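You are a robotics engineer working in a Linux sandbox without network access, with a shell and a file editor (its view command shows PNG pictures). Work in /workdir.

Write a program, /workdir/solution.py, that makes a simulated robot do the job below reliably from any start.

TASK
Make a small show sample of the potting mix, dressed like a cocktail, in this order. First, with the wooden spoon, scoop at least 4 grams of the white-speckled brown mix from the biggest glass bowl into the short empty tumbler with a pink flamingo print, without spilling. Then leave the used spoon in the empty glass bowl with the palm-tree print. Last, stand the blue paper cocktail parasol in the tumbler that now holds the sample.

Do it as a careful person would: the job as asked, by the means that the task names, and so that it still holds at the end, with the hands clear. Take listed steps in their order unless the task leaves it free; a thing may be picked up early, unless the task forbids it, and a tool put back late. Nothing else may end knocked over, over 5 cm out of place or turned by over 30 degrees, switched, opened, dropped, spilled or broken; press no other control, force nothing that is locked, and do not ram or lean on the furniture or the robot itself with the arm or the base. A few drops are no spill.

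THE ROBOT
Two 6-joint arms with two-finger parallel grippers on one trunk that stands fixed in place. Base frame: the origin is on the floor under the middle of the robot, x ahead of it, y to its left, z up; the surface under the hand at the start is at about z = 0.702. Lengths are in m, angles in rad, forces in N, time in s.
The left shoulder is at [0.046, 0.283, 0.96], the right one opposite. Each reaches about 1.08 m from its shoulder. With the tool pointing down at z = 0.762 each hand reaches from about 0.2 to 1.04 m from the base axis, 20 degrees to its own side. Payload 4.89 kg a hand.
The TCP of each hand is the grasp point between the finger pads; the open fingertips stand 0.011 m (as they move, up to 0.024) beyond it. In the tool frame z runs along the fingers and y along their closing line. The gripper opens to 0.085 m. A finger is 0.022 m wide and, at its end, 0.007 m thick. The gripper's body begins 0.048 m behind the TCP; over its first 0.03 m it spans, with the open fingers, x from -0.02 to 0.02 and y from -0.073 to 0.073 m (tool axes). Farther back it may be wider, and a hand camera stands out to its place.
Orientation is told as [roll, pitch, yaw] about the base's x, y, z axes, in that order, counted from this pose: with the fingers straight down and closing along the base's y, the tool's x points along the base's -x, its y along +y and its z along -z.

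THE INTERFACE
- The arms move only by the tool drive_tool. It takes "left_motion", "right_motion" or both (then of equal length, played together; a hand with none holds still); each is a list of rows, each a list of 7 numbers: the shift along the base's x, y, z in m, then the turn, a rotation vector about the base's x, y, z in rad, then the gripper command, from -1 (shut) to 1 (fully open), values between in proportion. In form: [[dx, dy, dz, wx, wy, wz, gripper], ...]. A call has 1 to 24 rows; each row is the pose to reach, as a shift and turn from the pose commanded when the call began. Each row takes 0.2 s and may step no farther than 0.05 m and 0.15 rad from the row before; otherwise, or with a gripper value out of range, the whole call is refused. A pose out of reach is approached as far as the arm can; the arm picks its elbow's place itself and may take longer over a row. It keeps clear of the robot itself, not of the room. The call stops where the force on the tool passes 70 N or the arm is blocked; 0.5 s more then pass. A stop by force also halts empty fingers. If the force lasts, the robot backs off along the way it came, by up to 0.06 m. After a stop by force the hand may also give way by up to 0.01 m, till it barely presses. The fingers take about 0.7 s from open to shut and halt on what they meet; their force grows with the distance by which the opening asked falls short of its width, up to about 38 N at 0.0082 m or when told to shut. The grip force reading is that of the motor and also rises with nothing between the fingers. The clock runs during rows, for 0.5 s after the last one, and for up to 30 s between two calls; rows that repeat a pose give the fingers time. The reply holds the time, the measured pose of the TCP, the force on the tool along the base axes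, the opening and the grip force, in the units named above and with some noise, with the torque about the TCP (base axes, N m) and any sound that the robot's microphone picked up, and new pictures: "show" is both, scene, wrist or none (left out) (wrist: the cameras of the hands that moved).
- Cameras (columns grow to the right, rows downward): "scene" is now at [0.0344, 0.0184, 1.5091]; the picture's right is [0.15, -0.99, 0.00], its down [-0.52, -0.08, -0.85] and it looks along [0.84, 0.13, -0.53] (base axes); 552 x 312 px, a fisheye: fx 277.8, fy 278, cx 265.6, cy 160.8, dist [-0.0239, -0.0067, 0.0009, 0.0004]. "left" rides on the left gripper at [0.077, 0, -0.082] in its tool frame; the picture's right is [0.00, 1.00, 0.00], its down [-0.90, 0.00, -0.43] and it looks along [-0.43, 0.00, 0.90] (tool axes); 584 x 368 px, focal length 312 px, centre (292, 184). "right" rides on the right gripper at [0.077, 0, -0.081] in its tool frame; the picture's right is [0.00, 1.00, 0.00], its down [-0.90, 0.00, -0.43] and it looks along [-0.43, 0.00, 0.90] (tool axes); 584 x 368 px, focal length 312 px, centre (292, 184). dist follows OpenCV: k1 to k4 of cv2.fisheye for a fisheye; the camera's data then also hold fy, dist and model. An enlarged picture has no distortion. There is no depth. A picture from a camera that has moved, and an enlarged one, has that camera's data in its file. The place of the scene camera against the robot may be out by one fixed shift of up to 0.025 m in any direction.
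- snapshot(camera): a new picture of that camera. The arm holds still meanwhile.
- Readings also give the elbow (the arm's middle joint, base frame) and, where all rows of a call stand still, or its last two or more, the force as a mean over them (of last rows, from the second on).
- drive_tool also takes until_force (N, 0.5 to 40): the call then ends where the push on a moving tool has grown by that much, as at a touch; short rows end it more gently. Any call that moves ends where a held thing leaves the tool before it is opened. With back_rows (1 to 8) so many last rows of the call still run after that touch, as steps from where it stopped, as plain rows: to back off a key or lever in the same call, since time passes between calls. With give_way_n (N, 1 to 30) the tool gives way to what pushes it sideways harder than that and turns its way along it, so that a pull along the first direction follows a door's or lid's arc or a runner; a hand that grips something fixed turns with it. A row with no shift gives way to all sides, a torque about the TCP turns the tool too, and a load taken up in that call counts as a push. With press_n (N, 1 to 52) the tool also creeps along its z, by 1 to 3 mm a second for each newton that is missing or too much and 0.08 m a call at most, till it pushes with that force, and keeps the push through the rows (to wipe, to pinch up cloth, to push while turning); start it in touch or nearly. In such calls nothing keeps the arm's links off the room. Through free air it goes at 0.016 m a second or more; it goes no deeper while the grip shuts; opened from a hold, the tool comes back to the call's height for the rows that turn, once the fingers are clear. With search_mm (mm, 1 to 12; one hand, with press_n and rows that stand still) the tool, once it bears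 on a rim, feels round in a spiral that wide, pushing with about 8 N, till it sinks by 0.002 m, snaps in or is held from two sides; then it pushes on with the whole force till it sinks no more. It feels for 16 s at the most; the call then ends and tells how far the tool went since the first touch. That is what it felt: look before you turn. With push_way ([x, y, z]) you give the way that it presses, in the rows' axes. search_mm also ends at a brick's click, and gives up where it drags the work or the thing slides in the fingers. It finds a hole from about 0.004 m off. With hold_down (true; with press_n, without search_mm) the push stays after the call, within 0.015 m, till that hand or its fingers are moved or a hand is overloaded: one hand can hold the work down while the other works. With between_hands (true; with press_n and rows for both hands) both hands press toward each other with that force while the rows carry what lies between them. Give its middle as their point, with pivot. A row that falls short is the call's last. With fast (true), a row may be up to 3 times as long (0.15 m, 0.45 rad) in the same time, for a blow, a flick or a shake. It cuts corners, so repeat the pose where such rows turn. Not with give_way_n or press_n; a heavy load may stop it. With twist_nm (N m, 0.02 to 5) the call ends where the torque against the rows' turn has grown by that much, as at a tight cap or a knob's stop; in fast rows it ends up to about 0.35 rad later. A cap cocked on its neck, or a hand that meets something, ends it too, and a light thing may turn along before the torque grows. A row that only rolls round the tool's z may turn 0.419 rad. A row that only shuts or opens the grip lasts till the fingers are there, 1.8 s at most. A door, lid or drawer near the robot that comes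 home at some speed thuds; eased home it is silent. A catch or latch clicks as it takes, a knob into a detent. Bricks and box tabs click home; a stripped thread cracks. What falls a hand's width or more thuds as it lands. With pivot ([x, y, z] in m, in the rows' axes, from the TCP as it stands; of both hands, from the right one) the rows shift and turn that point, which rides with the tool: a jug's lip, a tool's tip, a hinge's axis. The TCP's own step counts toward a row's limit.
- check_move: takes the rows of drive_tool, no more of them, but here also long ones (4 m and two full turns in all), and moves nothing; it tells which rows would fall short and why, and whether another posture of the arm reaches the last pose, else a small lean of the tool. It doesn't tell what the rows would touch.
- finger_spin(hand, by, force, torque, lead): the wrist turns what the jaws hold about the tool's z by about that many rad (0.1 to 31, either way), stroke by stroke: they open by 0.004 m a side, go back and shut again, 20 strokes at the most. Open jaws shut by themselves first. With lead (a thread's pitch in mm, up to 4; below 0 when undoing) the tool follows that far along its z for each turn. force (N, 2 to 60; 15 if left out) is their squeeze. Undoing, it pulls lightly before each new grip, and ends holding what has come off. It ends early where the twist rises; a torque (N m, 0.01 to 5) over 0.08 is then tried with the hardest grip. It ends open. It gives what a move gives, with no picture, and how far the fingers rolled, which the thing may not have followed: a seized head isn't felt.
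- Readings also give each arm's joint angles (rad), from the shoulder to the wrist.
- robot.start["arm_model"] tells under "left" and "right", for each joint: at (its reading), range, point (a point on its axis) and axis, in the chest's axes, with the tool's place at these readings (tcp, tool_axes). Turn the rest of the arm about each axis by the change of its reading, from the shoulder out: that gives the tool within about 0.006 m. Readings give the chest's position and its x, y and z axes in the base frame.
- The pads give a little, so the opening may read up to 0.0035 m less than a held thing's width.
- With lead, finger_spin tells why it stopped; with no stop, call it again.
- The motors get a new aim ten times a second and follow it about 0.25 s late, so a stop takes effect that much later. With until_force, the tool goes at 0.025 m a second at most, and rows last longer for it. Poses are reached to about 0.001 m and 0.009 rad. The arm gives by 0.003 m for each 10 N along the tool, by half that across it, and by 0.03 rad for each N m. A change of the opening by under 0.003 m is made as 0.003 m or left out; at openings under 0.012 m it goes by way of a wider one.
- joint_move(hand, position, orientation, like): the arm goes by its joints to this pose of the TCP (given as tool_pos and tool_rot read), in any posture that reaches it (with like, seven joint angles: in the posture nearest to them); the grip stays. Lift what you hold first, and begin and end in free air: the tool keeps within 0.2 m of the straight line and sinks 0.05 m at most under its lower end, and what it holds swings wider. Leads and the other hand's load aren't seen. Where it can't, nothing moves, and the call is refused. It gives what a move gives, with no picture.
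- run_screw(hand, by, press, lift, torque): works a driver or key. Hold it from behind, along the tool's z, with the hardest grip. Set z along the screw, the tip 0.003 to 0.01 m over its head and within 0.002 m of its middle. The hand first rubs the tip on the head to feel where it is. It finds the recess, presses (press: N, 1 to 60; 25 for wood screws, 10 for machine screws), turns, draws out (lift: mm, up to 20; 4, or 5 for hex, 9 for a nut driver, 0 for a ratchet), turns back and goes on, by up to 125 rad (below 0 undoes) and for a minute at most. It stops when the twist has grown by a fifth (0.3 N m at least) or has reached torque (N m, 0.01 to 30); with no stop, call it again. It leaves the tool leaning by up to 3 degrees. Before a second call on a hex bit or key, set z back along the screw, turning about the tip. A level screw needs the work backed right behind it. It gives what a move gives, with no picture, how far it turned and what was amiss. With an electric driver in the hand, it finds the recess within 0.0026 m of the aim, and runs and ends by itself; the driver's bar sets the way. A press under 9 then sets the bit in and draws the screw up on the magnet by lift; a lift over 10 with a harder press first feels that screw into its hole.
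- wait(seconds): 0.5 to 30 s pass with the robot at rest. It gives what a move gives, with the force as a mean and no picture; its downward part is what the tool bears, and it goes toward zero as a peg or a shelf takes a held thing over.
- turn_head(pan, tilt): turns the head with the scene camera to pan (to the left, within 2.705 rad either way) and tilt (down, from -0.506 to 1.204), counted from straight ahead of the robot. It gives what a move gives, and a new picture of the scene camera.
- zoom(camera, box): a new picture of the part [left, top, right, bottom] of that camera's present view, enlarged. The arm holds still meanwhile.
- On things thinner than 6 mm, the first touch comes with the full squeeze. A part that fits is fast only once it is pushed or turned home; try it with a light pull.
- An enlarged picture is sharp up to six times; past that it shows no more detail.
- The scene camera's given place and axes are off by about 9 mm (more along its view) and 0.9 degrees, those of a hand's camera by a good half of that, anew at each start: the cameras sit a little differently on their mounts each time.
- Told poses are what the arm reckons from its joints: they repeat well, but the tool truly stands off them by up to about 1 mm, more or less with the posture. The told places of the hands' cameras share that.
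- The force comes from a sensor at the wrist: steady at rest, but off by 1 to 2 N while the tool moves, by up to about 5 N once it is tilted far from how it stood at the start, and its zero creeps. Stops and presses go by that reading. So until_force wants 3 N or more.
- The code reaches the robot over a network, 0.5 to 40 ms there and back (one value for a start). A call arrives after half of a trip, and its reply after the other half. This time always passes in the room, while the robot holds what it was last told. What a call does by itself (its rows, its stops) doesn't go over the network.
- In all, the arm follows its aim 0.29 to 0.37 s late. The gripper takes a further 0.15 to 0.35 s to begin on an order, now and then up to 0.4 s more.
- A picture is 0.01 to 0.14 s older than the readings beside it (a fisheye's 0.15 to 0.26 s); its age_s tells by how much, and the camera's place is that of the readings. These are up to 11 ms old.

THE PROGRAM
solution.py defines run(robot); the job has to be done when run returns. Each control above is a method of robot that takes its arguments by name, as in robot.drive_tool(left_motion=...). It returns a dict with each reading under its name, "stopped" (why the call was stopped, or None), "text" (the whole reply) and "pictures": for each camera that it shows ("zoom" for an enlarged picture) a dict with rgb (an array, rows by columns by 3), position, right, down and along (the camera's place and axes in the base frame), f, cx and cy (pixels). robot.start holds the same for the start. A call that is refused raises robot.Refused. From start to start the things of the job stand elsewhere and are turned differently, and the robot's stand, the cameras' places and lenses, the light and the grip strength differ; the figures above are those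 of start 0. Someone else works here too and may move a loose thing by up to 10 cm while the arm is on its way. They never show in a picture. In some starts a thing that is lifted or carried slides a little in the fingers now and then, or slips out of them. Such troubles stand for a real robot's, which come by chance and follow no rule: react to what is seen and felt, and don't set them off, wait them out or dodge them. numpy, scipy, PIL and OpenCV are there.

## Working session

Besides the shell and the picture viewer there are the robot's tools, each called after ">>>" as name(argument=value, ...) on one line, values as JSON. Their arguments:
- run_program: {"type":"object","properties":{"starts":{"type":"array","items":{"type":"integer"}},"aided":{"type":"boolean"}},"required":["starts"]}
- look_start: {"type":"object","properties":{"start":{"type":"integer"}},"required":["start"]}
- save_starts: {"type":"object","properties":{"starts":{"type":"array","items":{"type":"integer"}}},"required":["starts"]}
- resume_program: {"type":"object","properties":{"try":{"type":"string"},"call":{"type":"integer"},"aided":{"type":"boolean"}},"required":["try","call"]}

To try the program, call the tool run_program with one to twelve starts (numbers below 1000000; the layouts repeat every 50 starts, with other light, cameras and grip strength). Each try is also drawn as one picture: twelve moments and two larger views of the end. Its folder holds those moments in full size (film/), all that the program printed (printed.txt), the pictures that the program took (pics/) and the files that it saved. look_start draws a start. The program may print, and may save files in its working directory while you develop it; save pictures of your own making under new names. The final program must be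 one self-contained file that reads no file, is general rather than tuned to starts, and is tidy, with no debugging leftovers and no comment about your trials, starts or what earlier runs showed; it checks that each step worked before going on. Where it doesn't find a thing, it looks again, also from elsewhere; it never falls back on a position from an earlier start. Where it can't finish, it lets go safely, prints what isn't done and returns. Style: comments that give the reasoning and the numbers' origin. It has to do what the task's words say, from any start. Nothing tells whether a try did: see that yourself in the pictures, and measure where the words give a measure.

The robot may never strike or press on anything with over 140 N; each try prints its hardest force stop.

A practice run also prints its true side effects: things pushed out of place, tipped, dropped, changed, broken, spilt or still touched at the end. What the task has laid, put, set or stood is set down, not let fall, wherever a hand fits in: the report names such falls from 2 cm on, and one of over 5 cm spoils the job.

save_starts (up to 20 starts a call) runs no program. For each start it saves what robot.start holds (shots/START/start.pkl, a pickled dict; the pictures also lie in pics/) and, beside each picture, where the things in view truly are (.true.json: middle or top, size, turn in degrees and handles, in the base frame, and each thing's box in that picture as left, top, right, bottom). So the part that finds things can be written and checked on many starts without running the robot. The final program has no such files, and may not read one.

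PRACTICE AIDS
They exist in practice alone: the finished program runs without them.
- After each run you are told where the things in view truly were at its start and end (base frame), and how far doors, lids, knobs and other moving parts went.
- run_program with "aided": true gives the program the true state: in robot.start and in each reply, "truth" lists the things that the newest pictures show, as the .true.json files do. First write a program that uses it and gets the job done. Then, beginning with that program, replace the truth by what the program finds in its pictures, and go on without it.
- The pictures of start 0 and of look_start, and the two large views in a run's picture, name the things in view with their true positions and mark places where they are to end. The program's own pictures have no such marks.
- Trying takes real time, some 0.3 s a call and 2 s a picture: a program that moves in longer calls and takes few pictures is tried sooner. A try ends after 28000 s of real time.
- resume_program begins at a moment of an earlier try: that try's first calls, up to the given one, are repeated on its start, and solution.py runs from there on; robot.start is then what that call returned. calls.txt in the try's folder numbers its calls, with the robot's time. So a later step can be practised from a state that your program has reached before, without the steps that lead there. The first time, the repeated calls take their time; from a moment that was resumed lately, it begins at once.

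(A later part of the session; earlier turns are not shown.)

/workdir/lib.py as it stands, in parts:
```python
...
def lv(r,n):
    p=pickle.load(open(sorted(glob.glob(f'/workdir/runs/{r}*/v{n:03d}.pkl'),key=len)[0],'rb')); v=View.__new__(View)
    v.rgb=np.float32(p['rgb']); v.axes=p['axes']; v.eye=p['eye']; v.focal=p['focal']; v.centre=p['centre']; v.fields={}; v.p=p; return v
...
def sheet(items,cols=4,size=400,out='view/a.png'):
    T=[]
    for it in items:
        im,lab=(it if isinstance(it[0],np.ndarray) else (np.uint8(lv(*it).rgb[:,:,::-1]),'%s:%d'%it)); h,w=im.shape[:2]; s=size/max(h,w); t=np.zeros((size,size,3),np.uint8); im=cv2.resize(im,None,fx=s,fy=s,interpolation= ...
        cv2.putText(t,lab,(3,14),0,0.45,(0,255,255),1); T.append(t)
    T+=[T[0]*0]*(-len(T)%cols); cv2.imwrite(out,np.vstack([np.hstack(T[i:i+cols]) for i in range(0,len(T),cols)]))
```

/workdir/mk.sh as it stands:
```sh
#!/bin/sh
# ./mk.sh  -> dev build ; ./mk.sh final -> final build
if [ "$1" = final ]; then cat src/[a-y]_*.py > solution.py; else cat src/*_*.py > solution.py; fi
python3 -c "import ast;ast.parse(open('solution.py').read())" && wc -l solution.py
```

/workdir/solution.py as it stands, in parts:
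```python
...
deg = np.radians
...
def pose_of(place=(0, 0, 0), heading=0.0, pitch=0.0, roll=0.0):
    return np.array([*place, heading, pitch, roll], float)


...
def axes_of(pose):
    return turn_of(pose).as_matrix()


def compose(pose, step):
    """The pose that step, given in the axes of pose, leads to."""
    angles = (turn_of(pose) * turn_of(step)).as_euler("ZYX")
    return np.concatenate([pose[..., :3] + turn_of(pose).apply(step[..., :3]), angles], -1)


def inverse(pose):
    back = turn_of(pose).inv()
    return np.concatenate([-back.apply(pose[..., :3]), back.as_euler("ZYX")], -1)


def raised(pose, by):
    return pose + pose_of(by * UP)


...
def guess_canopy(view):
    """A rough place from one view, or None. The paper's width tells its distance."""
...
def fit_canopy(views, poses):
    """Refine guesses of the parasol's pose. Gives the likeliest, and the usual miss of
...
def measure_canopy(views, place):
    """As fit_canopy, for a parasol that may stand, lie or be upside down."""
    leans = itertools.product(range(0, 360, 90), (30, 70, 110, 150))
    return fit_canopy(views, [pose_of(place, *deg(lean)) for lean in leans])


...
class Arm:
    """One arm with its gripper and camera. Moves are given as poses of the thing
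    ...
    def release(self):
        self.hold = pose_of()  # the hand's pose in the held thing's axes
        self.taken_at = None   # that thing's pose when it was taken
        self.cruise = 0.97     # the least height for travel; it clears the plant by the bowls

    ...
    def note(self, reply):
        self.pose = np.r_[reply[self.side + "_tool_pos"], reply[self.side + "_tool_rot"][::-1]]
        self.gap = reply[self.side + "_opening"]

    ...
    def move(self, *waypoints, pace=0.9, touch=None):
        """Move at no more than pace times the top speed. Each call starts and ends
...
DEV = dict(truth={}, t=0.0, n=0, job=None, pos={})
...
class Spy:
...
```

>>> run_program(starts=[310,311,312,313,314,315,316,317,318,319,320,321], aided=true)

```text
start 310: the program ran to its end; ended at 257 s after 313 calls; force stops 0; side effects: none; picture: runs/085_start310/film.png
truly, at the start (base frame, m): wooden spoon middle [0.495, -0.115, 0.71], turned 88.0 degrees; big palm-print bowl middle [0.85, -0.055, 0.758], turned -90.0 degrees; flamingo tumbler middle [0.402, 0.018, 0.745], turned -31.0 degrees; medium palm-print bowl middle [0.625, -0.125, 0.742], turned -85.0 degrees; paper cocktail parasol middle [0.871, 0.17, 0.83], turned -85.0 degrees; small nursery pot middle [0.545, -0.37, 0.744], turned -90.0 degrees; potted climbing plant middle [0.74, -0.32, 0.815], turned -90.0 degrees; flour scoop middle [0.515, 0.18, 0.723], turned -86.0 degrees; small flamingo bowl middle [0.66, 0.245, 0.738], turned -35.0 degrees; plain glass tumbler middle [0.565, 0.375, 0.745], turned -20.0 degrees; small palm-print bowl middle [0.675, 0.075, 0.738], turned -70.0 degrees; palm-print tumbler middle [0.69, 0.385, 0.745], turned 0.0 degrees; flamingo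 stirrer middle [0.888, 0.179, 0.808], turned -89.0 degrees
truly, at the end (base frame, m): wooden spoon middle [0.552, -0.152, 0.789], turned 20.0 degrees; big palm-print bowl middle [0.85, -0.055, 0.758], turned -90.0 degrees; flamingo tumbler middle [0.402, 0.018, 0.745], turned -31.0 degrees; medium palm-print bowl middle [0.625, -0.125, 0.742], turned -85.0 degrees; paper cocktail parasol middle [0.381, 0.003, 0.76], turned -86.0 degrees; small nursery pot middle [0.545, -0.37, 0.744], turned -90.0 degrees; plain glass tumbler middle [0.565, 0.375, 0.745], turned -20.0 degrees; kitchen scale tare button middle [0.499, -0.63, 0.721], slid to -0.0 (shut 0.0, open 0.002)
truly, parts that move: left table drawer slides from 0 (shut) to 300 (open) mm: 0 at the start, 0 to 0 on the way, 0 at the end; pull-out reading board slides from 0 (shut) to 150 (open) mm: 150 at the start, 150 to 150 on the way, 150 at the end; kitchen scale tare button slides from 0 (shut) to 2 (open) mm: -0 at the start, -0 to -0 on the way, -0 at the end
count 13.3
Done.

start 311: the program ran to its end; ended at 240 s after 313 calls; force stops 0; side effects: none; picture: runs/085_start311/film.png
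truly, at the start (base frame, m): wooden spoon middle [0.495, -0.115, 0.71], turned 88.0 degrees; big palm-print bowl middle [0.85, -0.056, 0.758], turned -90.0 degrees; flamingo tumbler middle [0.284, 0.03, 0.745], turned -90.0 degrees; medium palm-print bowl middle [0.625, -0.125, 0.742], turned -85.0 degrees; paper cocktail parasol middle [0.871, 0.169, 0.83], turned -85.0 degrees; palm-print tumbler middle [0.69, 0.385, 0.745], turned 0.0 degrees; plain glass tumbler middle [0.565, 0.375, 0.745], turned -20.0 degrees; small flamingo bowl middle [0.66, 0.245, 0.738], turned -35.0 degrees; potted tradescantia middle [0.859, 0.309, 0.863], turned -90.0 degrees; flamingo stirrer middle [0.888, 0.179, 0.808], turned -89.0 degrees; potted climbing plant middle [0.74, -0.32, 0.815], turned -90.0 degrees; small nursery pot middle [0.545, -0.37, 0.744], turned -90.0 degrees; spotted paper straw middle [0.892, 0.165, 0.825], turned -88.0 degrees; flour scoop middle [0.515, 0.18, 0.723], turned -86.0 degrees; tall flamingo glass middle [0.879, 0.17, 0.782], turned -90.0 degrees; small palm-print bowl middle [0.675, 0.075, 0.738], turned -70.0 degrees
truly, at the end (base frame, m): wooden spoon middle [0.552, -0.153, 0.789], turned 20.0 degrees; big palm-print bowl middle [0.85, -0.056, 0.758], turned -90.0 degrees; flamingo tumbler middle [0.284, 0.03, 0.745], turned -90.0 degrees; medium palm-print bowl middle [0.625, -0.125, 0.742], turned -85.0 degrees; paper cocktail parasol middle [0.264, 0.019, 0.759], turned -84.0 degrees; small nursery pot middle [0.545, -0.37, 0.744], turned -90.0 degrees; plain glass tumbler middle [0.565, 0.375, 0.745], turned -20.0 degrees; kitchen scale tare button middle [0.499, -0.63, 0.721], slid to -0.0 (shut 0.0, open 0.002)
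truly, parts that move: kitchen scale tare button slides from 0 (shut) to 2 (open) mm: -0 at the start, -0 to -0 on the way, -0 at the end; left table drawer slides from 0 (shut) to 300 (open) mm: 0 at the start, 0 to 0 on the way, 0 at the end; right table drawer slides from 0 (shut) to 300 (open) mm: 0 at the start, 0 to 0 on the way, 0 at the end; pull-out reading board slides from 0 (shut) to 150 (open) mm: 150 at the start, 150 to 150 on the way, 150 at the end
count 18.0
Done.

start 312: the program ran to its end; ended at 316 s after 421 calls; force stops 0; side effects: none; picture: runs/085_start312/film.png
truly, at the start (base frame, m): wooden spoon middle [0.545, -0.065, 0.71], turned 88.0 degrees; big palm-print bowl middle [0.9, -0.006, 0.758], turned -90.0 degrees; flamingo tumbler middle [0.432, 0.031, 0.745], turned -37.0 degrees; medium palm-print bowl middle [0.675, -0.075, 0.742], turned -85.0 degrees; paper cocktail parasol middle [0.921, 0.219, 0.83], turned -85.0 degrees; potted climbing plant middle [0.79, -0.27, 0.815], turned -90.0 degrees; small nursery pot middle [0.595, -0.32, 0.744], turned -90.0 degrees; flour scoop middle [0.565, 0.23, 0.723], turned -86.0 degrees; small flamingo bowl middle [0.71, 0.295, 0.738], turned -35.0 degrees; small palm-print bowl middle [0.725, 0.125, 0.738], turned -70.0 degrees; plain glass tumbler middle [0.615, 0.425, 0.745], turned -20.0 degrees; kitchen scale middle [0.635, -0.525, 0.711], turned -90.0 degrees; palm-print tumbler middle [0.74, 0.435, 0.745], turned 0.0 degrees; flamingo tumbler middle [0.979, -0.16, 0.745], turned -90.0 degrees; sponge middle [0.825, -0.61, 0.718]; tall flamingo glass middle [0.929, 0.22, 0.782], turned -90.0 degrees
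truly, at the end (base frame, m): wooden spoon middle [0.587, -0.16, 0.789], turned 18.0 degrees; big palm-print bowl middle [0.9, -0.006, 0.758], turned -90.0 degrees; flamingo tumbler middle [0.432, 0.031, 0.745], turned -37.0 degrees; medium palm-print bowl middle [0.661, -0.135, 0.742], turned -85.0 degrees; paper cocktail parasol middle [0.411, 0.017, 0.76], turned -84.0 degrees; plain glass tumbler middle [0.615, 0.425, 0.745], turned -20.0 degrees; small nursery pot middle [0.595, -0.32, 0.744], turned -90.0 degrees; kitchen scale tare button middle [0.549, -0.58, 0.721], slid to -0.0 (shut 0.0, open 0.002)
truly, parts that move: kitchen scale tare button slides from 0 (shut) to 2 (open) mm: -0 at the start, -0 to -0 on the way, -0 at the end; left table drawer slides from 0 (shut) to 300 (open) mm: 0 at the start, 0 to 0 on the way, 0 at the end; right table drawer slides from 0 (shut) to 300 (open) mm: 0 at the start, 0 to 0 on the way, 0 at the end; pull-out reading board slides from 0 (shut) to 150 (open) mm: 150 at the start, 150 to 150 on the way, 150 at the end
count 12.6
Done.

start 313: the program ran to its end; ended at 248 s after 313 calls; force stops 0; side effects: none; picture: runs/085_start313/film.png
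truly, at the start (base frame, m): wooden spoon middle [0.495, -0.165, 0.71], turned 88.0 degrees; big palm-print bowl middle [0.85, -0.106, 0.758], turned -90.0 degrees; flamingo tumbler middle [0.287, -0.025, 0.745], turned -120.0 degrees; medium palm-print bowl middle [0.625, -0.175, 0.742], turned -85.0 degrees; paper cocktail parasol middle [0.871, 0.119, 0.83], turned -85.0 degrees; small flamingo bowl middle [0.66, 0.195, 0.738], turned -35.0 degrees; flour scoop middle [0.515, 0.13, 0.723], turned -86.0 degrees; small palm-print bowl middle [0.675, 0.025, 0.738], turned -70.0 degrees; flamingo stirrer middle [0.888, 0.129, 0.808], turned -89.0 degrees; plain glass tumbler middle [0.565, 0.325, 0.745], turned -20.0 degrees; spotted paper straw middle [0.892, 0.115, 0.825], turned -88.0 degrees; palm-print tumbler middle [0.69, 0.335, 0.745], turned 0.0 degrees; potted climbing plant middle [0.74, -0.37, 0.815], turned -90.0 degrees; tall flamingo glass middle [0.879, 0.12, 0.782], turned -90.0 degrees; potted tradescantia middle [0.859, 0.259, 0.863], turned -90.0 degrees; small nursery pot middle [0.545, -0.42, 0.744], turned -90.0 degrees
truly, at the end (base frame, m): wooden spoon middle [0.55, -0.197, 0.789], turned 15.0 degrees; big palm-print bowl middle [0.85, -0.106, 0.758], turned -90.0 degrees; flamingo tumbler middle [0.287, -0.025, 0.745], turned -120.0 degrees; medium palm-print bowl middle [0.625, -0.175, 0.742], turned -85.0 degrees; paper cocktail parasol middle [0.265, -0.039, 0.76], turned -88.0 degrees; small nursery pot middle [0.545, -0.42, 0.744], turned -90.0 degrees; plain glass tumbler middle [0.565, 0.325, 0.745], turned -20.0 degrees
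truly, parts that move: left table drawer slides from 0 (shut) to 300 (open) mm: 0 at the start, 0 to 0 on the way, 0 at the end; right table drawer slides from 0 (shut) to 300 (open) mm: 0 at the start, 0 to 0 on the way, 0 at the end; pull-out reading board slides from 0 (shut) to 150 (open) mm: 150 at the start, 150 to 150 on the way, 150 at the end
count 15.4
Done.

start 314: the program ran to its end; ended at 247 s after 313 calls; force stops 0; side effects: none; picture: runs/085_start314/film.png
truly, at the start (base frame, m): wooden spoon middle [0.545, -0.165, 0.71], turned 88.0 degrees; big palm-print bowl middle [0.9, -0.106, 0.758], turned -90.0 degrees; flamingo tumbler middle [0.406, -0.078, 0.745], turned -76.0 degrees; medium palm-print bowl middle [0.675, -0.175, 0.742], turned -85.0 degrees; flour scoop middle [0.565, 0.13, 0.723], turned -86.0 degrees; potted climbing plant middle [0.79, -0.37, 0.815], turned -90.0 degrees; small flamingo bowl middle [0.71, 0.195, 0.738], turned -35.0 degrees; small palm-print bowl middle [0.725, 0.025, 0.738], turned -70.0 degrees; small nursery pot middle [0.595, -0.42, 0.744], turned -90.0 degrees; plain glass tumbler middle [0.615, 0.325, 0.745], turned -20.0 degrees; palm-print tumbler middle [0.74, 0.335, 0.745], turned 0.0 degrees; kitchen scale middle [0.635, -0.625, 0.711], turned -90.0 degrees
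truly, at the end (base frame, m): wooden spoon middle [0.6, -0.194, 0.789], turned 15.0 degrees; big palm-print bowl middle [0.9, -0.106, 0.758], turned -90.0 degrees; flamingo tumbler middle [0.406, -0.078, 0.745], turned -76.0 degrees; medium palm-print bowl middle [0.675, -0.175, 0.742], turned -85.0 degrees; paper cocktail parasol middle [0.384, -0.091, 0.76], turned -88.0 degrees; small nursery pot middle [0.595, -0.42, 0.744], turned -90.0 degrees
truly, parts that move: left table drawer slides from 0 (shut) to 300 (open) mm: 0 at the start, 0 to 0 on the way, 0 at the end; pull-out reading board slides from 0 (shut) to 150 (open) mm: 150 at the start, 150 to 150 on the way, 150 at the end
count 12.6
Done.

start 315: the program ran to its end; ended at 305 s after 425 calls; force stops 0; side effects: none; picture: runs/085_start315/film.png
truly, at the start (base frame, m): wooden spoon middle [0.545, -0.165, 0.71], turned 88.0 degrees; big palm-print bowl middle [0.9, -0.106, 0.758], turned -90.0 degrees; flamingo tumbler middle [0.37, -0.064, 0.745], turned -128.0 degrees; medium palm-print bowl middle [0.675, -0.175, 0.742], turned -85.0 degrees; paper cocktail parasol middle [0.921, 0.119, 0.83], turned -85.0 degrees; flour scoop middle [0.565, 0.13, 0.723], turned -86.0 degrees; small flamingo bowl middle [0.71, 0.195, 0.738], turned -35.0 degrees; small nursery pot middle [0.595, -0.42, 0.744], turned -90.0 degrees; small palm-print bowl middle [0.725, 0.025, 0.738], turned -70.0 degrees; plain glass tumbler middle [0.615, 0.325, 0.745], turned -20.0 degrees; potted climbing plant middle [0.79, -0.37, 0.815], turned -90.0 degrees; palm-print tumbler middle [0.74, 0.335, 0.745], turned 0.0 degrees
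truly, at the end (base frame, m): wooden spoon middle [0.6, -0.195, 0.789], turned 15.0 degrees; big palm-print bowl middle [0.9, -0.106, 0.758], turned -90.0 degrees; flamingo tumbler middle [0.37, -0.064, 0.745], turned -128.0 degrees; medium palm-print bowl middle [0.675, -0.175, 0.742], turned -85.0 degrees; paper cocktail parasol middle [0.392, -0.051, 0.76], turned -85.0 degrees; small nursery pot middle [0.595, -0.42, 0.744], turned -90.0 degrees
truly, parts that move: left table drawer slides from 0 (shut) to 300 (open) mm: 0 at the start, 0 to 0 on the way, 0 at the end; right table drawer slides from 0 (shut) to 300 (open) mm: 0 at the start, 0 to 0 on the way, 0 at the end
count 13.3
Done.

start 316: the program ran to its end; ended at 270 s after 364 calls; force stops 0; side effects: none; picture: runs/085_start316/film.png
truly, at the start (base frame, m): wooden spoon middle [0.545, -0.115, 0.71], turned 88.0 degrees; big palm-print bowl middle [0.9, -0.056, 0.758], turned -90.0 degrees; flamingo tumbler middle [0.434, 0.053, 0.745], turned -92.0 degrees; medium palm-print bowl middle [0.675, -0.125, 0.742], turned -85.0 degrees; paper cocktail parasol middle [0.921, 0.169, 0.83], turned -85.0 degrees; plain glass tumbler middle [0.615, 0.375, 0.745], turned -20.0 degrees; flour scoop middle [0.565, 0.18, 0.723], turned -86.0 degrees; small flamingo bowl middle [0.71, 0.245, 0.738], turned -35.0 degrees; small nursery pot middle [0.595, -0.37, 0.744], turned -90.0 degrees; palm-print tumbler middle [0.74, 0.385, 0.745], turned 0.0 degrees; potted climbing plant middle [0.79, -0.32, 0.815], turned -90.0 degrees; small palm-print bowl middle [0.725, 0.075, 0.738], turned -70.0 degrees
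truly, at the end (base frame, m): wooden spoon middle [0.602, -0.153, 0.789], turned 19.0 degrees; big palm-print bowl middle [0.9, -0.056, 0.758], turned -90.0 degrees; flamingo tumbler middle [0.434, 0.053, 0.745], turned -92.0 degrees; medium palm-print bowl middle [0.675, -0.125, 0.742], turned -85.0 degrees; paper cocktail parasol middle [0.458, 0.065, 0.761], turned -83.0 degrees; small nursery pot middle [0.595, -0.37, 0.744], turned -90.0 degrees; plain glass tumbler middle [0.615, 0.375, 0.745], turned -20.0 degrees
truly, parts that move: kitchen scale tare button slides from 0 (shut) to 2 (open) mm: -0 at the start, -0 to -0 on the way, -0 at the end; left table drawer slides from 0 (shut) to 300 (open) mm: 0 at the start, 0 to 0 on the way, 0 at the end; right table drawer slides from 0 (shut) to 300 (open) mm: 0 at the start, 0 to 0 on the way, 0 at the end; pull-out reading board slides from 0 (shut) to 150 (open) mm: 150 at the start, 150 to 150 on the way, 150 at the end
count 14.7
Done.

start 317: the program ran to its end; ended at 343 s after 397 calls; force stops 0; side effects: none; picture: runs/085_start317/film.png
truly, at the start (base frame, m): wooden spoon middle [0.545, -0.165, 0.71], turned 88.0 degrees; big palm-print bowl middle [0.9, -0.106, 0.758], turned -90.0 degrees; flamingo tumbler middle [0.442, -0.047, 0.745], turned -22.0 degrees; medium palm-print bowl middle [0.675, -0.175, 0.742], turned -85.0 degrees; paper cocktail parasol middle [0.921, 0.119, 0.83], turned -85.0 degrees; small flamingo bowl middle [0.71, 0.195, 0.738], turned -35.0 degrees; flour scoop middle [0.565, 0.13, 0.723], turned -86.0 degrees; plain glass tumbler middle [0.615, 0.325, 0.745], turned -20.0 degrees; small palm-print bowl middle [0.725, 0.025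, 0.738], turned -70.0 degrees; palm-print tumbler middle [0.74, 0.335, 0.745], turned 0.0 degrees; small nursery pot middle [0.595, -0.42, 0.744], turned -90.0 degrees; potted climbing plant middle [0.79, -0.37, 0.815], turned -90.0 degrees; potted tradescantia middle [0.909, 0.258, 0.863], turned -90.0 degrees; tall flamingo glass middle [0.929, 0.12, 0.782], turned -90.0 degrees
truly, at the end (base frame, m): wooden spoon middle [0.6, -0.195, 0.789], turned 15.0 degrees; big palm-print bowl middle [0.9, -0.106, 0.758], turned -90.0 degrees; flamingo tumbler middle [0.442, -0.047, 0.745], turned -22.0 degrees; medium palm-print bowl middle [0.675, -0.175, 0.742], turned -85.0 degrees; paper cocktail parasol middle [0.422, -0.062, 0.76], turned -88.0 degrees; small nursery pot middle [0.595, -0.42, 0.744], turned -90.0 degrees
truly, parts that move: left table drawer slides from 0 (shut) to 300 (open) mm: 0 at the start, 0 to 0 on the way, 0 at the end; right table drawer slides from 0 (shut) to 300 (open) mm: 0 at the start, 0 to 0 on the way, 0 at the end; pull-out reading board slides from 0 (shut) to 150 (open) mm: 150 at the start, 150 to 150 on the way, 150 at the end
count 10.9
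count 19.4
Done.

start 318: the program ran to its end; ended at 313 s after 399 calls; force stops 0; side effects: none; picture: runs/085_start318/film.png
truly, at the start (base frame, m): wooden spoon middle [0.545, -0.165, 0.71], turned 88.0 degrees; big palm-print bowl middle [0.9, -0.105, 0.758], turned -90.0 degrees; flamingo tumbler middle [0.331, -0.028, 0.745], turned 107.0 degrees; medium palm-print bowl middle [0.675, -0.175, 0.742], turned -85.0 degrees; paper cocktail parasol middle [0.921, 0.12, 0.83], turned -85.0 degrees; small nursery pot middle [0.595, -0.42, 0.744], turned -90.0 degrees; potted climbing plant middle [0.79, -0.37, 0.815], turned -90.0 degrees; plain glass tumbler middle [0.615, 0.325, 0.745], turned -20.0 degrees; small flamingo bowl middle [0.71, 0.195, 0.738], turned -35.0 degrees; palm-print tumbler middle [0.74, 0.335, 0.745], turned 0.0 degrees; flour scoop middle [0.565, 0.13, 0.723], turned -86.0 degrees; kitchen scale middle [0.635, -0.625, 0.711], turned -90.0 degrees; flamingo stirrer middle [0.938, 0.129, 0.808], turned -89.0 degrees; small palm-print bowl middle [0.725, 0.025, 0.738], turned -70.0 degrees; potted tradescantia middle [0.909, 0.259, 0.863], turned -90.0 degrees; spotted paper straw middle [0.942, 0.115, 0.825], turned -88.0 degrees
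truly, at the end (base frame, m): wooden spoon middle [0.566, -0.24, 0.789], turned 11.0 degrees; big palm-print bowl middle [0.9, -0.105, 0.758], turned -90.0 degrees; flamingo tumbler middle [0.331, -0.028, 0.745], turned 107.0 degrees; medium palm-print bowl middle [0.643, -0.226, 0.742], turned -84.0 degrees; paper cocktail parasol middle [0.309, -0.042, 0.76], turned -85.0 degrees; small nursery pot middle [0.595, -0.42, 0.744], turned -90.0 degrees
truly, parts that move: kitchen scale tare button slides from 0 (shut) to 2 (open) mm: -0 at the start, -0 to -0 on the way, -0 at the end; left table drawer slides from 0 (shut) to 300 (open) mm: 0 at the start, 0 to 0 on the way, 0 at the end; right table drawer slides from 0 (shut) to 300 (open) mm: 0 at the start, 0 to 0 on the way, 0 at the end; pull-out reading board slides from 0 (shut) to 150 (open) mm: 150 at the start, 150 to 150 on the way, 150 at the end
count 13.4
Done.

start 319: the program ran to its end; ended at 349 s after 454 calls; force stops 0; side effects: empty tumbler tipped; spilled 3 ml or g; empty tumbler was pushed out of place; something was spilt; picture: runs/085_start319/film.png
truly, at the start (base frame, m): wooden spoon middle [0.495, -0.165, 0.71], turned 88.0 degrees; big palm-print bowl middle [0.85, -0.106, 0.758], turned -90.0 degrees; flamingo tumbler middle [0.308, -0.058, 0.745], turned -37.0 degrees; medium palm-print bowl middle [0.625, -0.175, 0.742], turned -85.0 degrees; paper cocktail parasol middle [0.871, 0.119, 0.83], turned -85.0 degrees; small flamingo bowl middle [0.66, 0.195, 0.738], turned -35.0 degrees; palm-print tumbler middle [0.69, 0.335, 0.745], turned 0.0 degrees; plain glass tumbler middle [0.565, 0.325, 0.745], turned -20.0 degrees; potted climbing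 plant middle [0.74, -0.37, 0.815], turned -90.0 degrees; flamingo stirrer middle [0.888, 0.129, 0.808], turned -89.0 degrees; potted tradescantia middle [0.859, 0.259, 0.863], turned -90.0 degrees; spotted paper straw middle [0.892, 0.115, 0.825], turned -88.0 degrees; small nursery pot middle [0.545, -0.42, 0.744], turned -90.0 degrees; flour scoop middle [0.515, 0.13, 0.723], turned -86.0 degrees; tall flamingo glass middle [0.879, 0.12, 0.782], turned -90.0 degrees; small palm-print bowl middle [0.675, 0.025, 0.738], turned -70.0 degrees
truly, at the end (base frame, m): wooden spoon middle [0.55, -0.197, 0.789], turned 15.0 degrees; big palm-print bowl middle [0.85, -0.106, 0.758], turned -90.0 degrees; flamingo tumbler middle [0.232, -0.022, 0.735], turned -51.0 degrees; medium palm-print bowl middle [0.625, -0.175, 0.742], turned -85.0 degrees; paper cocktail parasol middle [0.387, 0.18, 0.72], turned -9.0 degrees; small nursery pot middle [0.545, -0.42, 0.744], turned -90.0 degrees; plain glass tumbler middle [0.565, 0.325, 0.745], turned -20.0 degrees
truly, parts that move: left table drawer slides from 0 (shut) to 300 (open) mm: 0 at the start, 0 to 0 on the way, 0 at the end; pull-out reading board slides from 0 (shut) to 150 (open) mm: 150 at the start, 150 to 150 on the way, 150 at the end
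count 15.6
Stopped: the tumbler doesn't stay in sight and in place. Not done: stand the parasol in the tumbler

start 320: the program ran to its end; ended at 252 s after 318 calls; force stops 0; side effects: none; picture: runs/085_start320/film.png
truly, at the start (base frame, m): wooden spoon middle [0.595, -0.165, 0.71], turned 88.0 degrees; big palm-print bowl middle [0.95, -0.106, 0.758], turned -90.0 degrees; flamingo tumbler middle [0.468, -0.083, 0.745], turned 29.0 degrees; medium palm-print bowl middle [0.725, -0.175, 0.742], turned -85.0 degrees; paper cocktail parasol middle [0.971, 0.119, 0.83], turned -85.0 degrees; small nursery pot middle [0.645, -0.42, 0.744], turned -90.0 degrees; potted climbing plant middle [0.84, -0.37, 0.815], turned -90.0 degrees; flour scoop middle [0.615, 0.13, 0.723], turned -86.0 degrees; plain glass tumbler middle [0.665, 0.325, 0.745], turned -20.0 degrees; small flamingo bowl middle [0.76, 0.195, 0.738], turned -35.0 degrees; kitchen scale middle [0.685, -0.625, 0.711], turned -90.0 degrees
truly, at the end (base frame, m): wooden spoon middle [0.649, -0.195, 0.789], turned 14.0 degrees; big palm-print bowl middle [0.95, -0.106, 0.758], turned -90.0 degrees; flamingo tumbler middle [0.468, -0.083, 0.745], turned 29.0 degrees; medium palm-print bowl middle [0.725, -0.175, 0.742], turned -85.0 degrees; paper cocktail parasol middle [0.447, -0.096, 0.759], turned -86.0 degrees
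truly, parts that move: left table drawer slides from 0 (shut) to 300 (open) mm: 0 at the start, 0 to 0 on the way, 0 at the end; right table drawer slides from 0 (shut) to 300 (open) mm: 0 at the start, 0 to 0 on the way, 0 at the end; pull-out reading board slides from 0 (shut) to 150 (open) mm: 150 at the start, 150 to 150 on the way, 150 at the end
count 13.2
Done.

start 321: the program ran to its end; ended at 345 s after 398 calls; force stops 0; side effects: none; picture: runs/085_start321/film.png
truly, at the start (base frame, m): wooden spoon middle [0.495, -0.115, 0.71], turned 88.0 degrees; big palm-print bowl middle [0.85, -0.056, 0.758], turned -90.0 degrees; flamingo tumbler middle [0.321, -0.015, 0.745], turned -104.0 degrees; medium palm-print bowl middle [0.625, -0.125, 0.742], turned -85.0 degrees; paper cocktail parasol middle [0.871, 0.169, 0.83], turned -85.0 degrees; small flamingo bowl middle [0.66, 0.245, 0.738], turned -35.0 degrees; palm-print tumbler middle [0.69, 0.385, 0.745], turned 0.0 degrees; plain glass tumbler middle [0.565, 0.375, 0.745], turned -20.0 degrees; potted climbing plant middle [0.74, -0.32, 0.815], turned -90.0 degrees; potted tradescantia middle [0.859, 0.309, 0.863], turned -90.0 degrees; flamingo stirrer middle [0.888, 0.179, 0.808], turned -89.0 degrees; small nursery pot middle [0.545, -0.37, 0.744], turned -90.0 degrees; flour scoop middle [0.515, 0.18, 0.723], turned -86.0 degrees; small palm-print bowl middle [0.675, 0.075, 0.738], turned -70.0 degrees; tall flamingo glass middle [0.879, 0.17, 0.782], turned -90.0 degrees; kitchen scale middle [0.585, -0.575, 0.711], turned -90.0 degrees
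truly, at the end (base frame, m): wooden spoon middle [0.553, -0.155, 0.789], turned 20.0 degrees; big palm-print bowl middle [0.85, -0.056, 0.758], turned -90.0 degrees; flamingo tumbler middle [0.321, -0.015, 0.745], turned -104.0 degrees; medium palm-print bowl middle [0.625, -0.125, 0.742], turned -85.0 degrees; paper cocktail parasol middle [0.303, -0.027, 0.758], turned -84.0 degrees; small nursery pot middle [0.545, -0.37, 0.744], turned -90.0 degrees; plain glass tumbler middle [0.565, 0.375, 0.745], turned -20.0 degrees; kitchen scale tare button middle [0.499, -0.63, 0.721], slid to -0.0 (shut 0.0, open 0.002)
truly, parts that move: left table drawer slides from 0 (shut) to 300 (open) mm: 0 at the start, 0 to 0 on the way, 0 at the end; pull-out reading board slides from 0 (shut) to 150 (open) mm: 150 at the start, 150 to 150 on the way, 150 at the end; kitchen scale tare button slides from 0 (shut) to 2 (open) mm: -0 at the start, -0 to -0 on the way, -0 at the end
count 11.7
count 13.6
Done.
```

```bash
cd /workdir && tail -48 runs/085_start319/log.txt | cut -c1-190
```

```text
215.6   canopy 55 1 [855 118 859] 27.8 28 miss 0.1 [-1  0 -1]
220.9 parasol taken True 0.0032 [-2  0  0]
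220.9   easiest 1 35 0.0 [-0.  -6.1  3.5]
224.8    stop: stopped in row 16 (left hand): the held  stand_parasol>set_parasol>close_in
242.6   canopy 61 2 [307 -57 766] 124.8 124 miss 0.3 [-1  1  1]
242.6   easiest 8 -68 50.0 [-6.7  5.1  5. ]
249.6   canopy 63 1 [308 -58 767] 124.8 124 miss 0.1 [-1  0  2]
249.6   canopy 63 1 [308 -58 767] 124.8 124 miss 0.1 [-1  0  2]
252.2   canopy 64 1 [307 -58 766] 124.8 124 miss 0.1 [-1  0  1]
252.2   canopy 64 2 [308 -58 766] 125.1 124 miss 0.2 [-1  0  1]
254.5   canopy 65 1 [307 -59 765] 125.1 124 miss 0.1 [-1 -1  0]
254.5   canopy 65 3 [307 -58 766] 125.2 124 miss 0.3 [-1  0  1]
258.0   canopy 66 1 [307 -59 765] 125.2 124 miss 0.1 [-1 -1  0]
259.7    * MOVED flamingo tumbler [ 5 -6 90] tilt 1 stand_parasol>take_parasol
259.7 parasol taken True 0.004 [-1  0 -1]
259.7   easiest 1 None
259.7 parasol set -150.0 False
259.7   easiest 1 -68 50.0 [95.6 54.8  8.4]
265.4    * MOVED flamingo tumbler [ -81   42 -100] tilt 87 stand_parasol>lay_parasol
265.4    text: heard: thud stand_parasol>lay_parasol
274.3    * MOVED paper cocktail parasol [ 0  2 -6] tilt 70 stand_parasol>lay_parasol
285.6   canopy 70 2 [392 149 730] 70.0 70 miss 0.2 [-2  1  2]
285.6   easiest 8 26 78.0 [90.2  8.   1.6]
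296.3   canopy 72 1 [389 148 732] 70.0 70 miss 0.1 [ 1 -1  1]
296.3   canopy 72 1 [389 148 732] 70.0 70 miss 0.1 [ 1 -1  1]
299.0   canopy 73 1 [390 148 731] 70.0 70 miss 0.2 [1 0 1]
299.0   canopy 73 2 [389 148 731] 70.3 70 miss 0.2 [1 0 2]
301.4   canopy 74 1 [388 176 698] 70.3 70 miss 4.7 [ 1 21 39]
304.8   canopy 75 1 [304 308 484] 70.3 70 miss 2.9 [ 75 182 235]
307.3 parasol taken True 0.0032 [ 0  2 -1]
307.3   easiest 1 26 78.0 [ 49.4  71.6 -11.2]
311.2   track 77 tumbler None q 0.13 [ 78 -35]
311.2   track 78 tumbler None q 0.00 [ 78 -35]
311.2   easiest 1 26 78.0 [ 49.4  71.6 -11.2]
312.8   track 80 tumbler None q 0.12 [ 78 -35]
312.8   track 81 tumbler None q 0.00 [ 78 -35]
312.8   easiest 1 26 78.0 [ 49.4  71.6 -11.2]
314.2   track 83 tumbler None q 0.13 [ 78 -35]
314.2   track 84 tumbler None q 0.00 [ 78 -35]
314.2   easiest 1 26 78.0 [ 49.4  71.6 -11.2]
315.7   track 86 tumbler None q 0.13 [ 78 -35]
315.7   track 87 tumbler None q 0.00 [ 78 -35]
315.7   easiest 1 26 78.0 [ 52.6  71.8 -13. ]
317.2   track 89 tumbler 36 q 0.37 [103 -60]
317.2   easiest 1 26 78.0 [ 52.6  71.8 -13. ]
318.6   track 91 tumbler 43 q 0.38 [134 -90]
337.4    stop: stopped in row 4 (left hand): the force  let_go
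348.8 end; real 466 s
```

View /workdir/runs/085_start319/film.png

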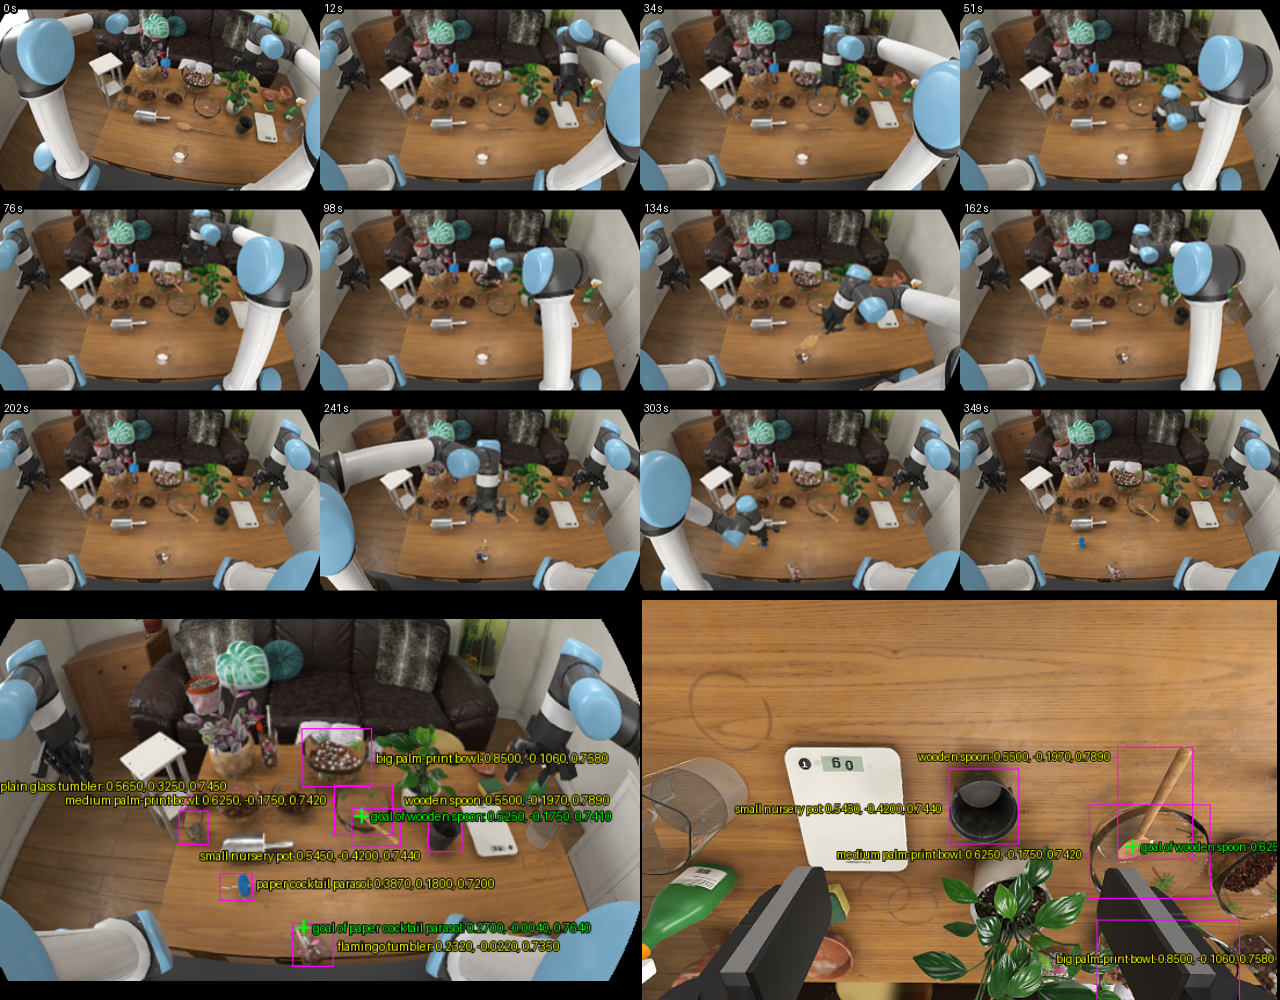

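```bash
cd /workdir && cat loads.py | head -40; python3 - <<'E'
exec(open('loads.py').read().split("if __name__")[0])
r='085_start319'
sheet([(np.uint8(lv(r,n).rgb[:,:,::-1]),str(n)) for n in (58,60,61,62,63,64,65,66,67)],cols=3,size=420)
E
grep -n "22[0-9]\.[0-9] s" runs/085_start319/calls.txt
```

```text
exec(open('lib.py').read())
import re,sys
def crop(v,pt,half,size=300):
    c=v.project(pt); r=half*v.pixels_per_m(pt)
    M=np.array([[size/2/r,0,size/2-c[0]*size/2/r],[0,size/2/r,size/2-c[1]*size/2/r]])
    return cv2.warpAffine(np.uint8(v.rgb[:,:,::-1]),M,(size,size),flags=cv2.INTER_CUBIC)
if __name__=='__main__':
  items=[]
  for f in sorted(glob.glob('runs/%s_*/log.txt'%sys.argv[1])):
    r=f.split('/')[1]
    for n in [int(m) for m in re.findall(r'scooped (\d+)',open(f).read())][:int(sys.argv[2])]:
        for k in (0,2):
            v=lv(r,n+k); sp=compose(v.p['right'],inverse(v.p['hold']))
            items.append((crop(v,spoon_point(sp,0.035),0.065),f'{r[4:]} {n+k}'))
  sheet(items,cols=4,size=300)
280:280 220.9 s drive_tool
281:281 220.9 s zoom
282:282 221.1 s check_move
283:283 221.1 s check_move
284:284 221.1 s check_move
285:285 221.2 s check_move
286:286 221.2 s check_move
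287:287 221.2 s check_move
288:288 224.8 s drive_tool
289:289 224.8 s check_move
290:290 224.8 s check_move
291:291 224.8 s check_move
292:292 224.8 s check_move
293:293 228.6 s drive_tool
```

View /workdir/view/a.png

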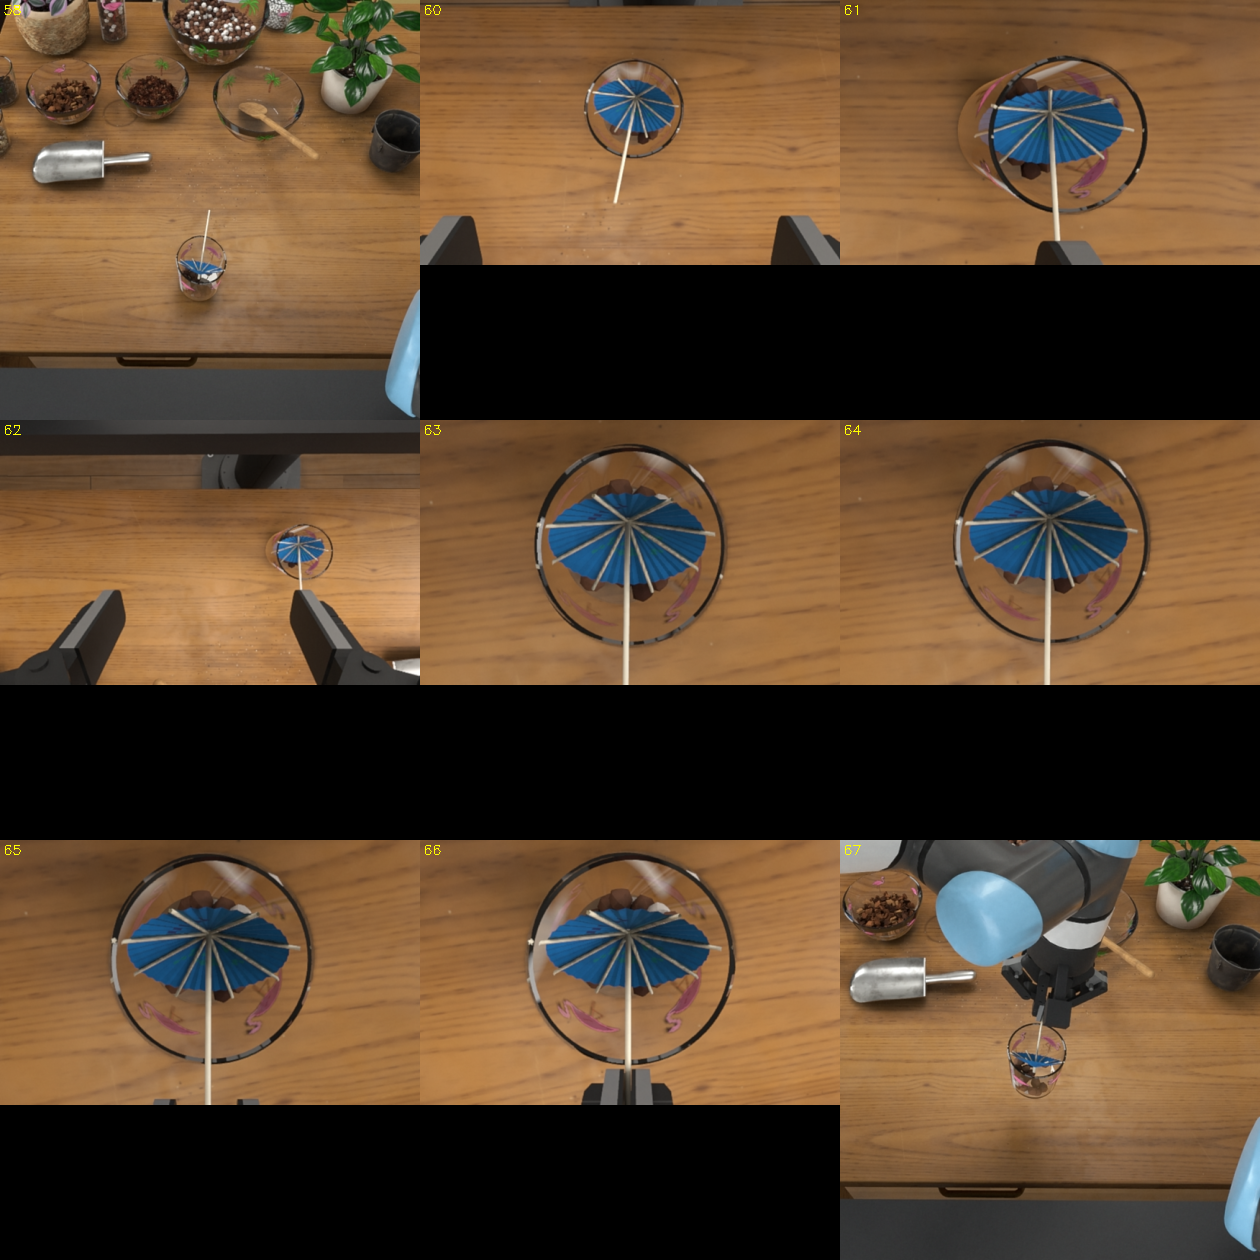

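```bash
cd /workdir && sed -n '318,345p' runs/085_start319/calls.txt; cat src/z_dev.py | head -60; cat exp_edge.py | head -30
```

```text
318 247.1 s drive_tool
319 247.1 s check_move
320 249.6 s drive_tool
321 249.6 s zoom
322 249.6 s check_move
323 252.2 s drive_tool
324 252.2 s zoom
325 252.3 s check_move
326 254.5 s drive_tool
327 254.5 s zoom
328 254.6 s check_move
329 256.0 s drive_tool
330 258.0 s drive_tool
331 258.0 s zoom
332 258.1 s check_move
333 259.7 s drive_tool
334 259.7 s zoom
335 259.9 s zoom
336 260.1 s check_move
337 260.1 s check_move
338 260.1 s check_move
339 260.1 s check_move
340 260.1 s check_move
341 260.1 s check_move
342 265.4 s drive_tool
343 265.4 s check_move
344 271.9 s drive_tool
345 274.3 s drive_tool


# ================================================================ DEV ONLY
import pickle, sys, time, traceback
np.set_printoptions(suppress=True, linewidth=200, precision=3)
DEV = dict(truth={}, t=0.0, n=0, job=None, pos={})
NAMES = {BIG: 'big palm-print bowl', EMPTY: 'medium palm-print bowl', TUMBLER: 'flamingo tumbler'}
LOG = open('log.txt', 'w')
def log(*a):
    print('%5.1f' % DEV['t'], *a, file=LOG, flush=True)
def mm(x): return np.round(np.array(x) * 1000).astype(int)
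def dg(x): return np.round(np.degrees(x), 1)
def tc(name):
    t = DEV['truth'].get(name); return None if t is None else np.array(t['centre'])
def stack(): return '>'.join(f.name for f in traceback.extract_stack() if f.name in Job.__dict__)
class Spy:
    def __init__(s, robot): s.r = robot; s.start = robot.start; s.Refused = robot.Refused; s.see(robot.start)
    def see(s, rep):
        DEV['t'] = rep.get('time_s', DEV['t'])
        for t in rep.get('truth') or []:
            k = t['name'] + ('2' if t['name'] == 'flamingo tumbler' and t['centre'][0] > 0.8 else '')
            DEV['truth'][k] = t; c = np.array(t['centre']); j = DEV['job']
            held = j and ((k == 'wooden spoon' and j.right.taken_at is not None) or (k == 'paper cocktail parasol' and j.left.taken_at is not None))
            if k in DEV['pos'] and np.linalg.norm(c - DEV['pos'][k]) > (0.004 if 'spoon' in k or 'parasol' in k else 0.0012) and not held: log('   * MOVED', k, mm(c - DEV['pos'][k]), 'tilt', t.get('tilt'), stack())
            DEV['pos'][k] = c
    def __getattr__(s, n):
        f = getattr(s.r, n)
        def g(**k):
            rep = f(**k); s.see(rep)
            if rep.get('stopped'): log('   stop:', rep['stopped'][:40], stack())
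            if DEV.get('chk') and n == 'check_move' and 'every row' not in rep['text']: log('   check:', rep['text'][-DEV.get('chk', 60):].replace('\n', ' '))
            if n == 'drive_tool':
                for l in rep['text'].split('\n'):
                    if 'reach' in l or 'sound' in l or 'heard' in l: log('   text:', l[:150], stack())
            return rep
        return g
def patch(owner, name, after):
    f = owner[name] if isinstance(owner, dict) else getattr(owner, name)
    def g(*a, **k):
        r = f(*a, **k); after(r, *a, **k); return r
    if isinstance(owner, dict): owner[name] = g
    else: setattr(owner, name, g)
def keep(v, who, *a, **k):
    j = DEV['job']; DEV['n'] += 1; v.n = DEV['n']
    pickle.dump(dict(rgb=np.uint8(v.rgb), axes=v.axes, eye=v.eye, focal=v.focal, centre=v.centre, cam=getattr(who, 'side', 'head'), stack=stack(), truth=dict(DEV['truth']),
                     right=j.right.pose, left=j.left.pose, hold=j.right.hold, spoon=j.spoon, places={g.name: p for g, p in j.places.items()}, t=DEV['t']), open('v%03d.pkl' % DEV['n'], 'wb'))
def spoon_err(pose):
    t = DEV['truth'].get('wooden spoon')
    if t is None: return ''
    return 'err c', mm((np.array(t['centre']) - pose[:3]) @ axes_of(pose) + [0.1495, 0, -0.002]).tolist(), 'h', mm((np.array(t['handles'][0]) - pose[:3]) @ axes_of(pose) + [0.2095, 0, 0]).tolist()
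def par_err(pose):
    c = tc('paper cocktail parasol')
    return '' if c is None else mm((c - pose[:3]) @ axes_of(pose) + [0, 0, 0.0322])
def gerr(g, p):
    c = tc(NAMES[g]); return '' if c is None else mm((p - c)[:2])
patch(Head, 'look', keep); patch(Arm, 'look', keep)
patch(Arm, 'calibrate', lambda r, s: log('mount', s.side, mm(s.mount[:3]), dg(s.mount[3])))
patch(Head, 'match', lambda r, s, p: log('head', r, mm(s.error[1]), *[(g.name, mm(q)[:2].tolist(), gerr(g, q)) for g, q in p.items()]))
patch(Job, 'track', lambda r, s, g, v: log('  track', v.n, g.name, r if not r else mm(r), 'q %.2f' % fit_rim(v, g, s.places[g])[1], gerr(g, s.places[g])))
patch(Job, 'find_spoon', lambda r, s: log('spoon', r[0].n, mm(s.spoon[:3]), dg(s.spoon[3:5]), 'q %.2f' % spoon_match(r, s.spoon[None], 0.002)[0], *spoon_err(s.spoon)))

def run(robot):
    spy = Spy(robot); j = Job(spy); arm = j.left
    def tr(): t = DEV['truth']['paper cocktail parasol']; return t['centre'], t['tilt']
    try:
        arm.calibrate(); j.right.park()
        j.head.look(np.array([0.6, -0.05, 0.75]), 0.4)
        j.places = {g: at(tc(n), g.rim) for g, n in NAMES.items()}; j.head.match(j.places)
        for _ in range(4):
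            with suppress(Slipped):
                hold = j.take_parasol(j.find_parasol(), 0.002)
                if hold is not None: pose = j.lay_parasol(hold); break
        for lean, depth, width in [(100, 0.008, 0.02), (70, 0.008, 0.02), (70, 0.011, 0.03), (55, 0.008, 0.03), (70, 0.005, 0.02), (85, 0.012, 0.02)]:
            pose = j.find_parasol(pose[:3])
            holds = [compose(pose_of((CANOPY, 0, 0), pitch=deg(lean)), pose_of((FINGERTIP - depth) * UP, deg(s))) for s in (90, -90)]
            _, hold = j.easiest([pose], [holds], arm.look())
            hand = compose(pose, hold); arm.width = width
            arm.travel(compose(hand, pose_of(0.06 * UP))); ok = arm.move(hand, touch=3)
            arm.fingers(0); g = arm.gap
            j.head.look(pose[:3], 0.08); a = tr()
            arm.move(raised(arm.pose, 0.08)); arm.move(arm.pose + pose_of((0.0, 0.05, 0))); arm.move(arm.pose + pose_of((0.0, -0.05, 0)))
            j.head.look(pose[:3] + 0.08 * UP, 0.08); b = tr()
            print(lean, depth, dg(hand[3:]), ok, 'gap', g, arm.gap, a, b, DEV['n'], end=' ')
            arm.move(hand, touch=3); arm.fingers(0.028); arm.move(raised(arm.pose, 0.1)); j.head.look(pose[:3], 0.08); print(tr())
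    except Exception: traceback.print_exc(file=LOG); print(traceback.format_exc()[-220:])
```

```bash
cd /workdir && python3 - <<'E'
exec(open('loads.py').read().split("if __name__")[0])
r='085_start319'
vs=[lv(r,n) for n in (60,61)]; pose,m=measure_canopy(vs,guess_canopy(vs[0])); print(pose,m)
pose,m=fit_canopy([lv(r,n) for n in (61,63,64,65)],[pose]); print(repr(pose),m, axes_of(pose)[:,2]); print(lv(r,66).p['left'])
E
cat > exp_jam.py <<'E'

def run(robot):
    spy = Spy(robot); r = spy.snapshot(camera='left')
    arm = Arm.__new__(Arm); arm.robot, arm.side, arm.outward, arm.width = spy, 'left', 1, 0.0
    arm.release(); arm.note(robot.start if 'left_tool_pos' in robot.start else spy.wait(seconds=0.5))
    pose = np.array(POSE); arm.hold = compose(inverse(pose), arm.pose)
    def say(w):
        f = spy.wait(seconds=0.6); spy.snapshot(camera='scene'); t, p = DEV['truth']['flamingo tumbler'], DEV['truth']['paper cocktail parasol']
        print(w, 'F', np.round(f['left_contact_force'], 2), 'gap', f['left_opening'], 'tumbler', t['centre'], t.get('tilt'), 'parasol', p['centre'], p.get('tilt'))
    say('start')
    for up, twist in STEPS:
        arm.move(raised(compose(pose, pose_of(heading=deg(twist))), up), pace=0.4); say((up, twist))
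E
./mk.sh && (echo "POSE=[0.308,-0.058,0.766,0,0,0]; STEPS=[]"; cat exp_jam.py) >> solution.py
```

```text
[ 0.307 -0.057  0.766 -0.     0.956 -2.99 ] 0.00025361239585224905
array([ 0.307, -0.058,  0.768,  0.002,  0.962, -2.972]) 0.00032406554435405885 [-0.809  0.167 -0.564]
[ 0.353 -0.069  0.815 -0.129  0.08   0.096]
1590 solution.py
```

```bash
cd /workdir && ./mk.sh && (echo "POSE=[0.307,-0.058,0.767,0.002,0.962,-2.972]; STEPS=[(0,11),(0,22),(0.005,22),(0.01,22),(0.02,22),(0.04,22),(0.07,22)]"; cat exp_jam.py) >> solution.py
```

```text
1590 solution.py
```

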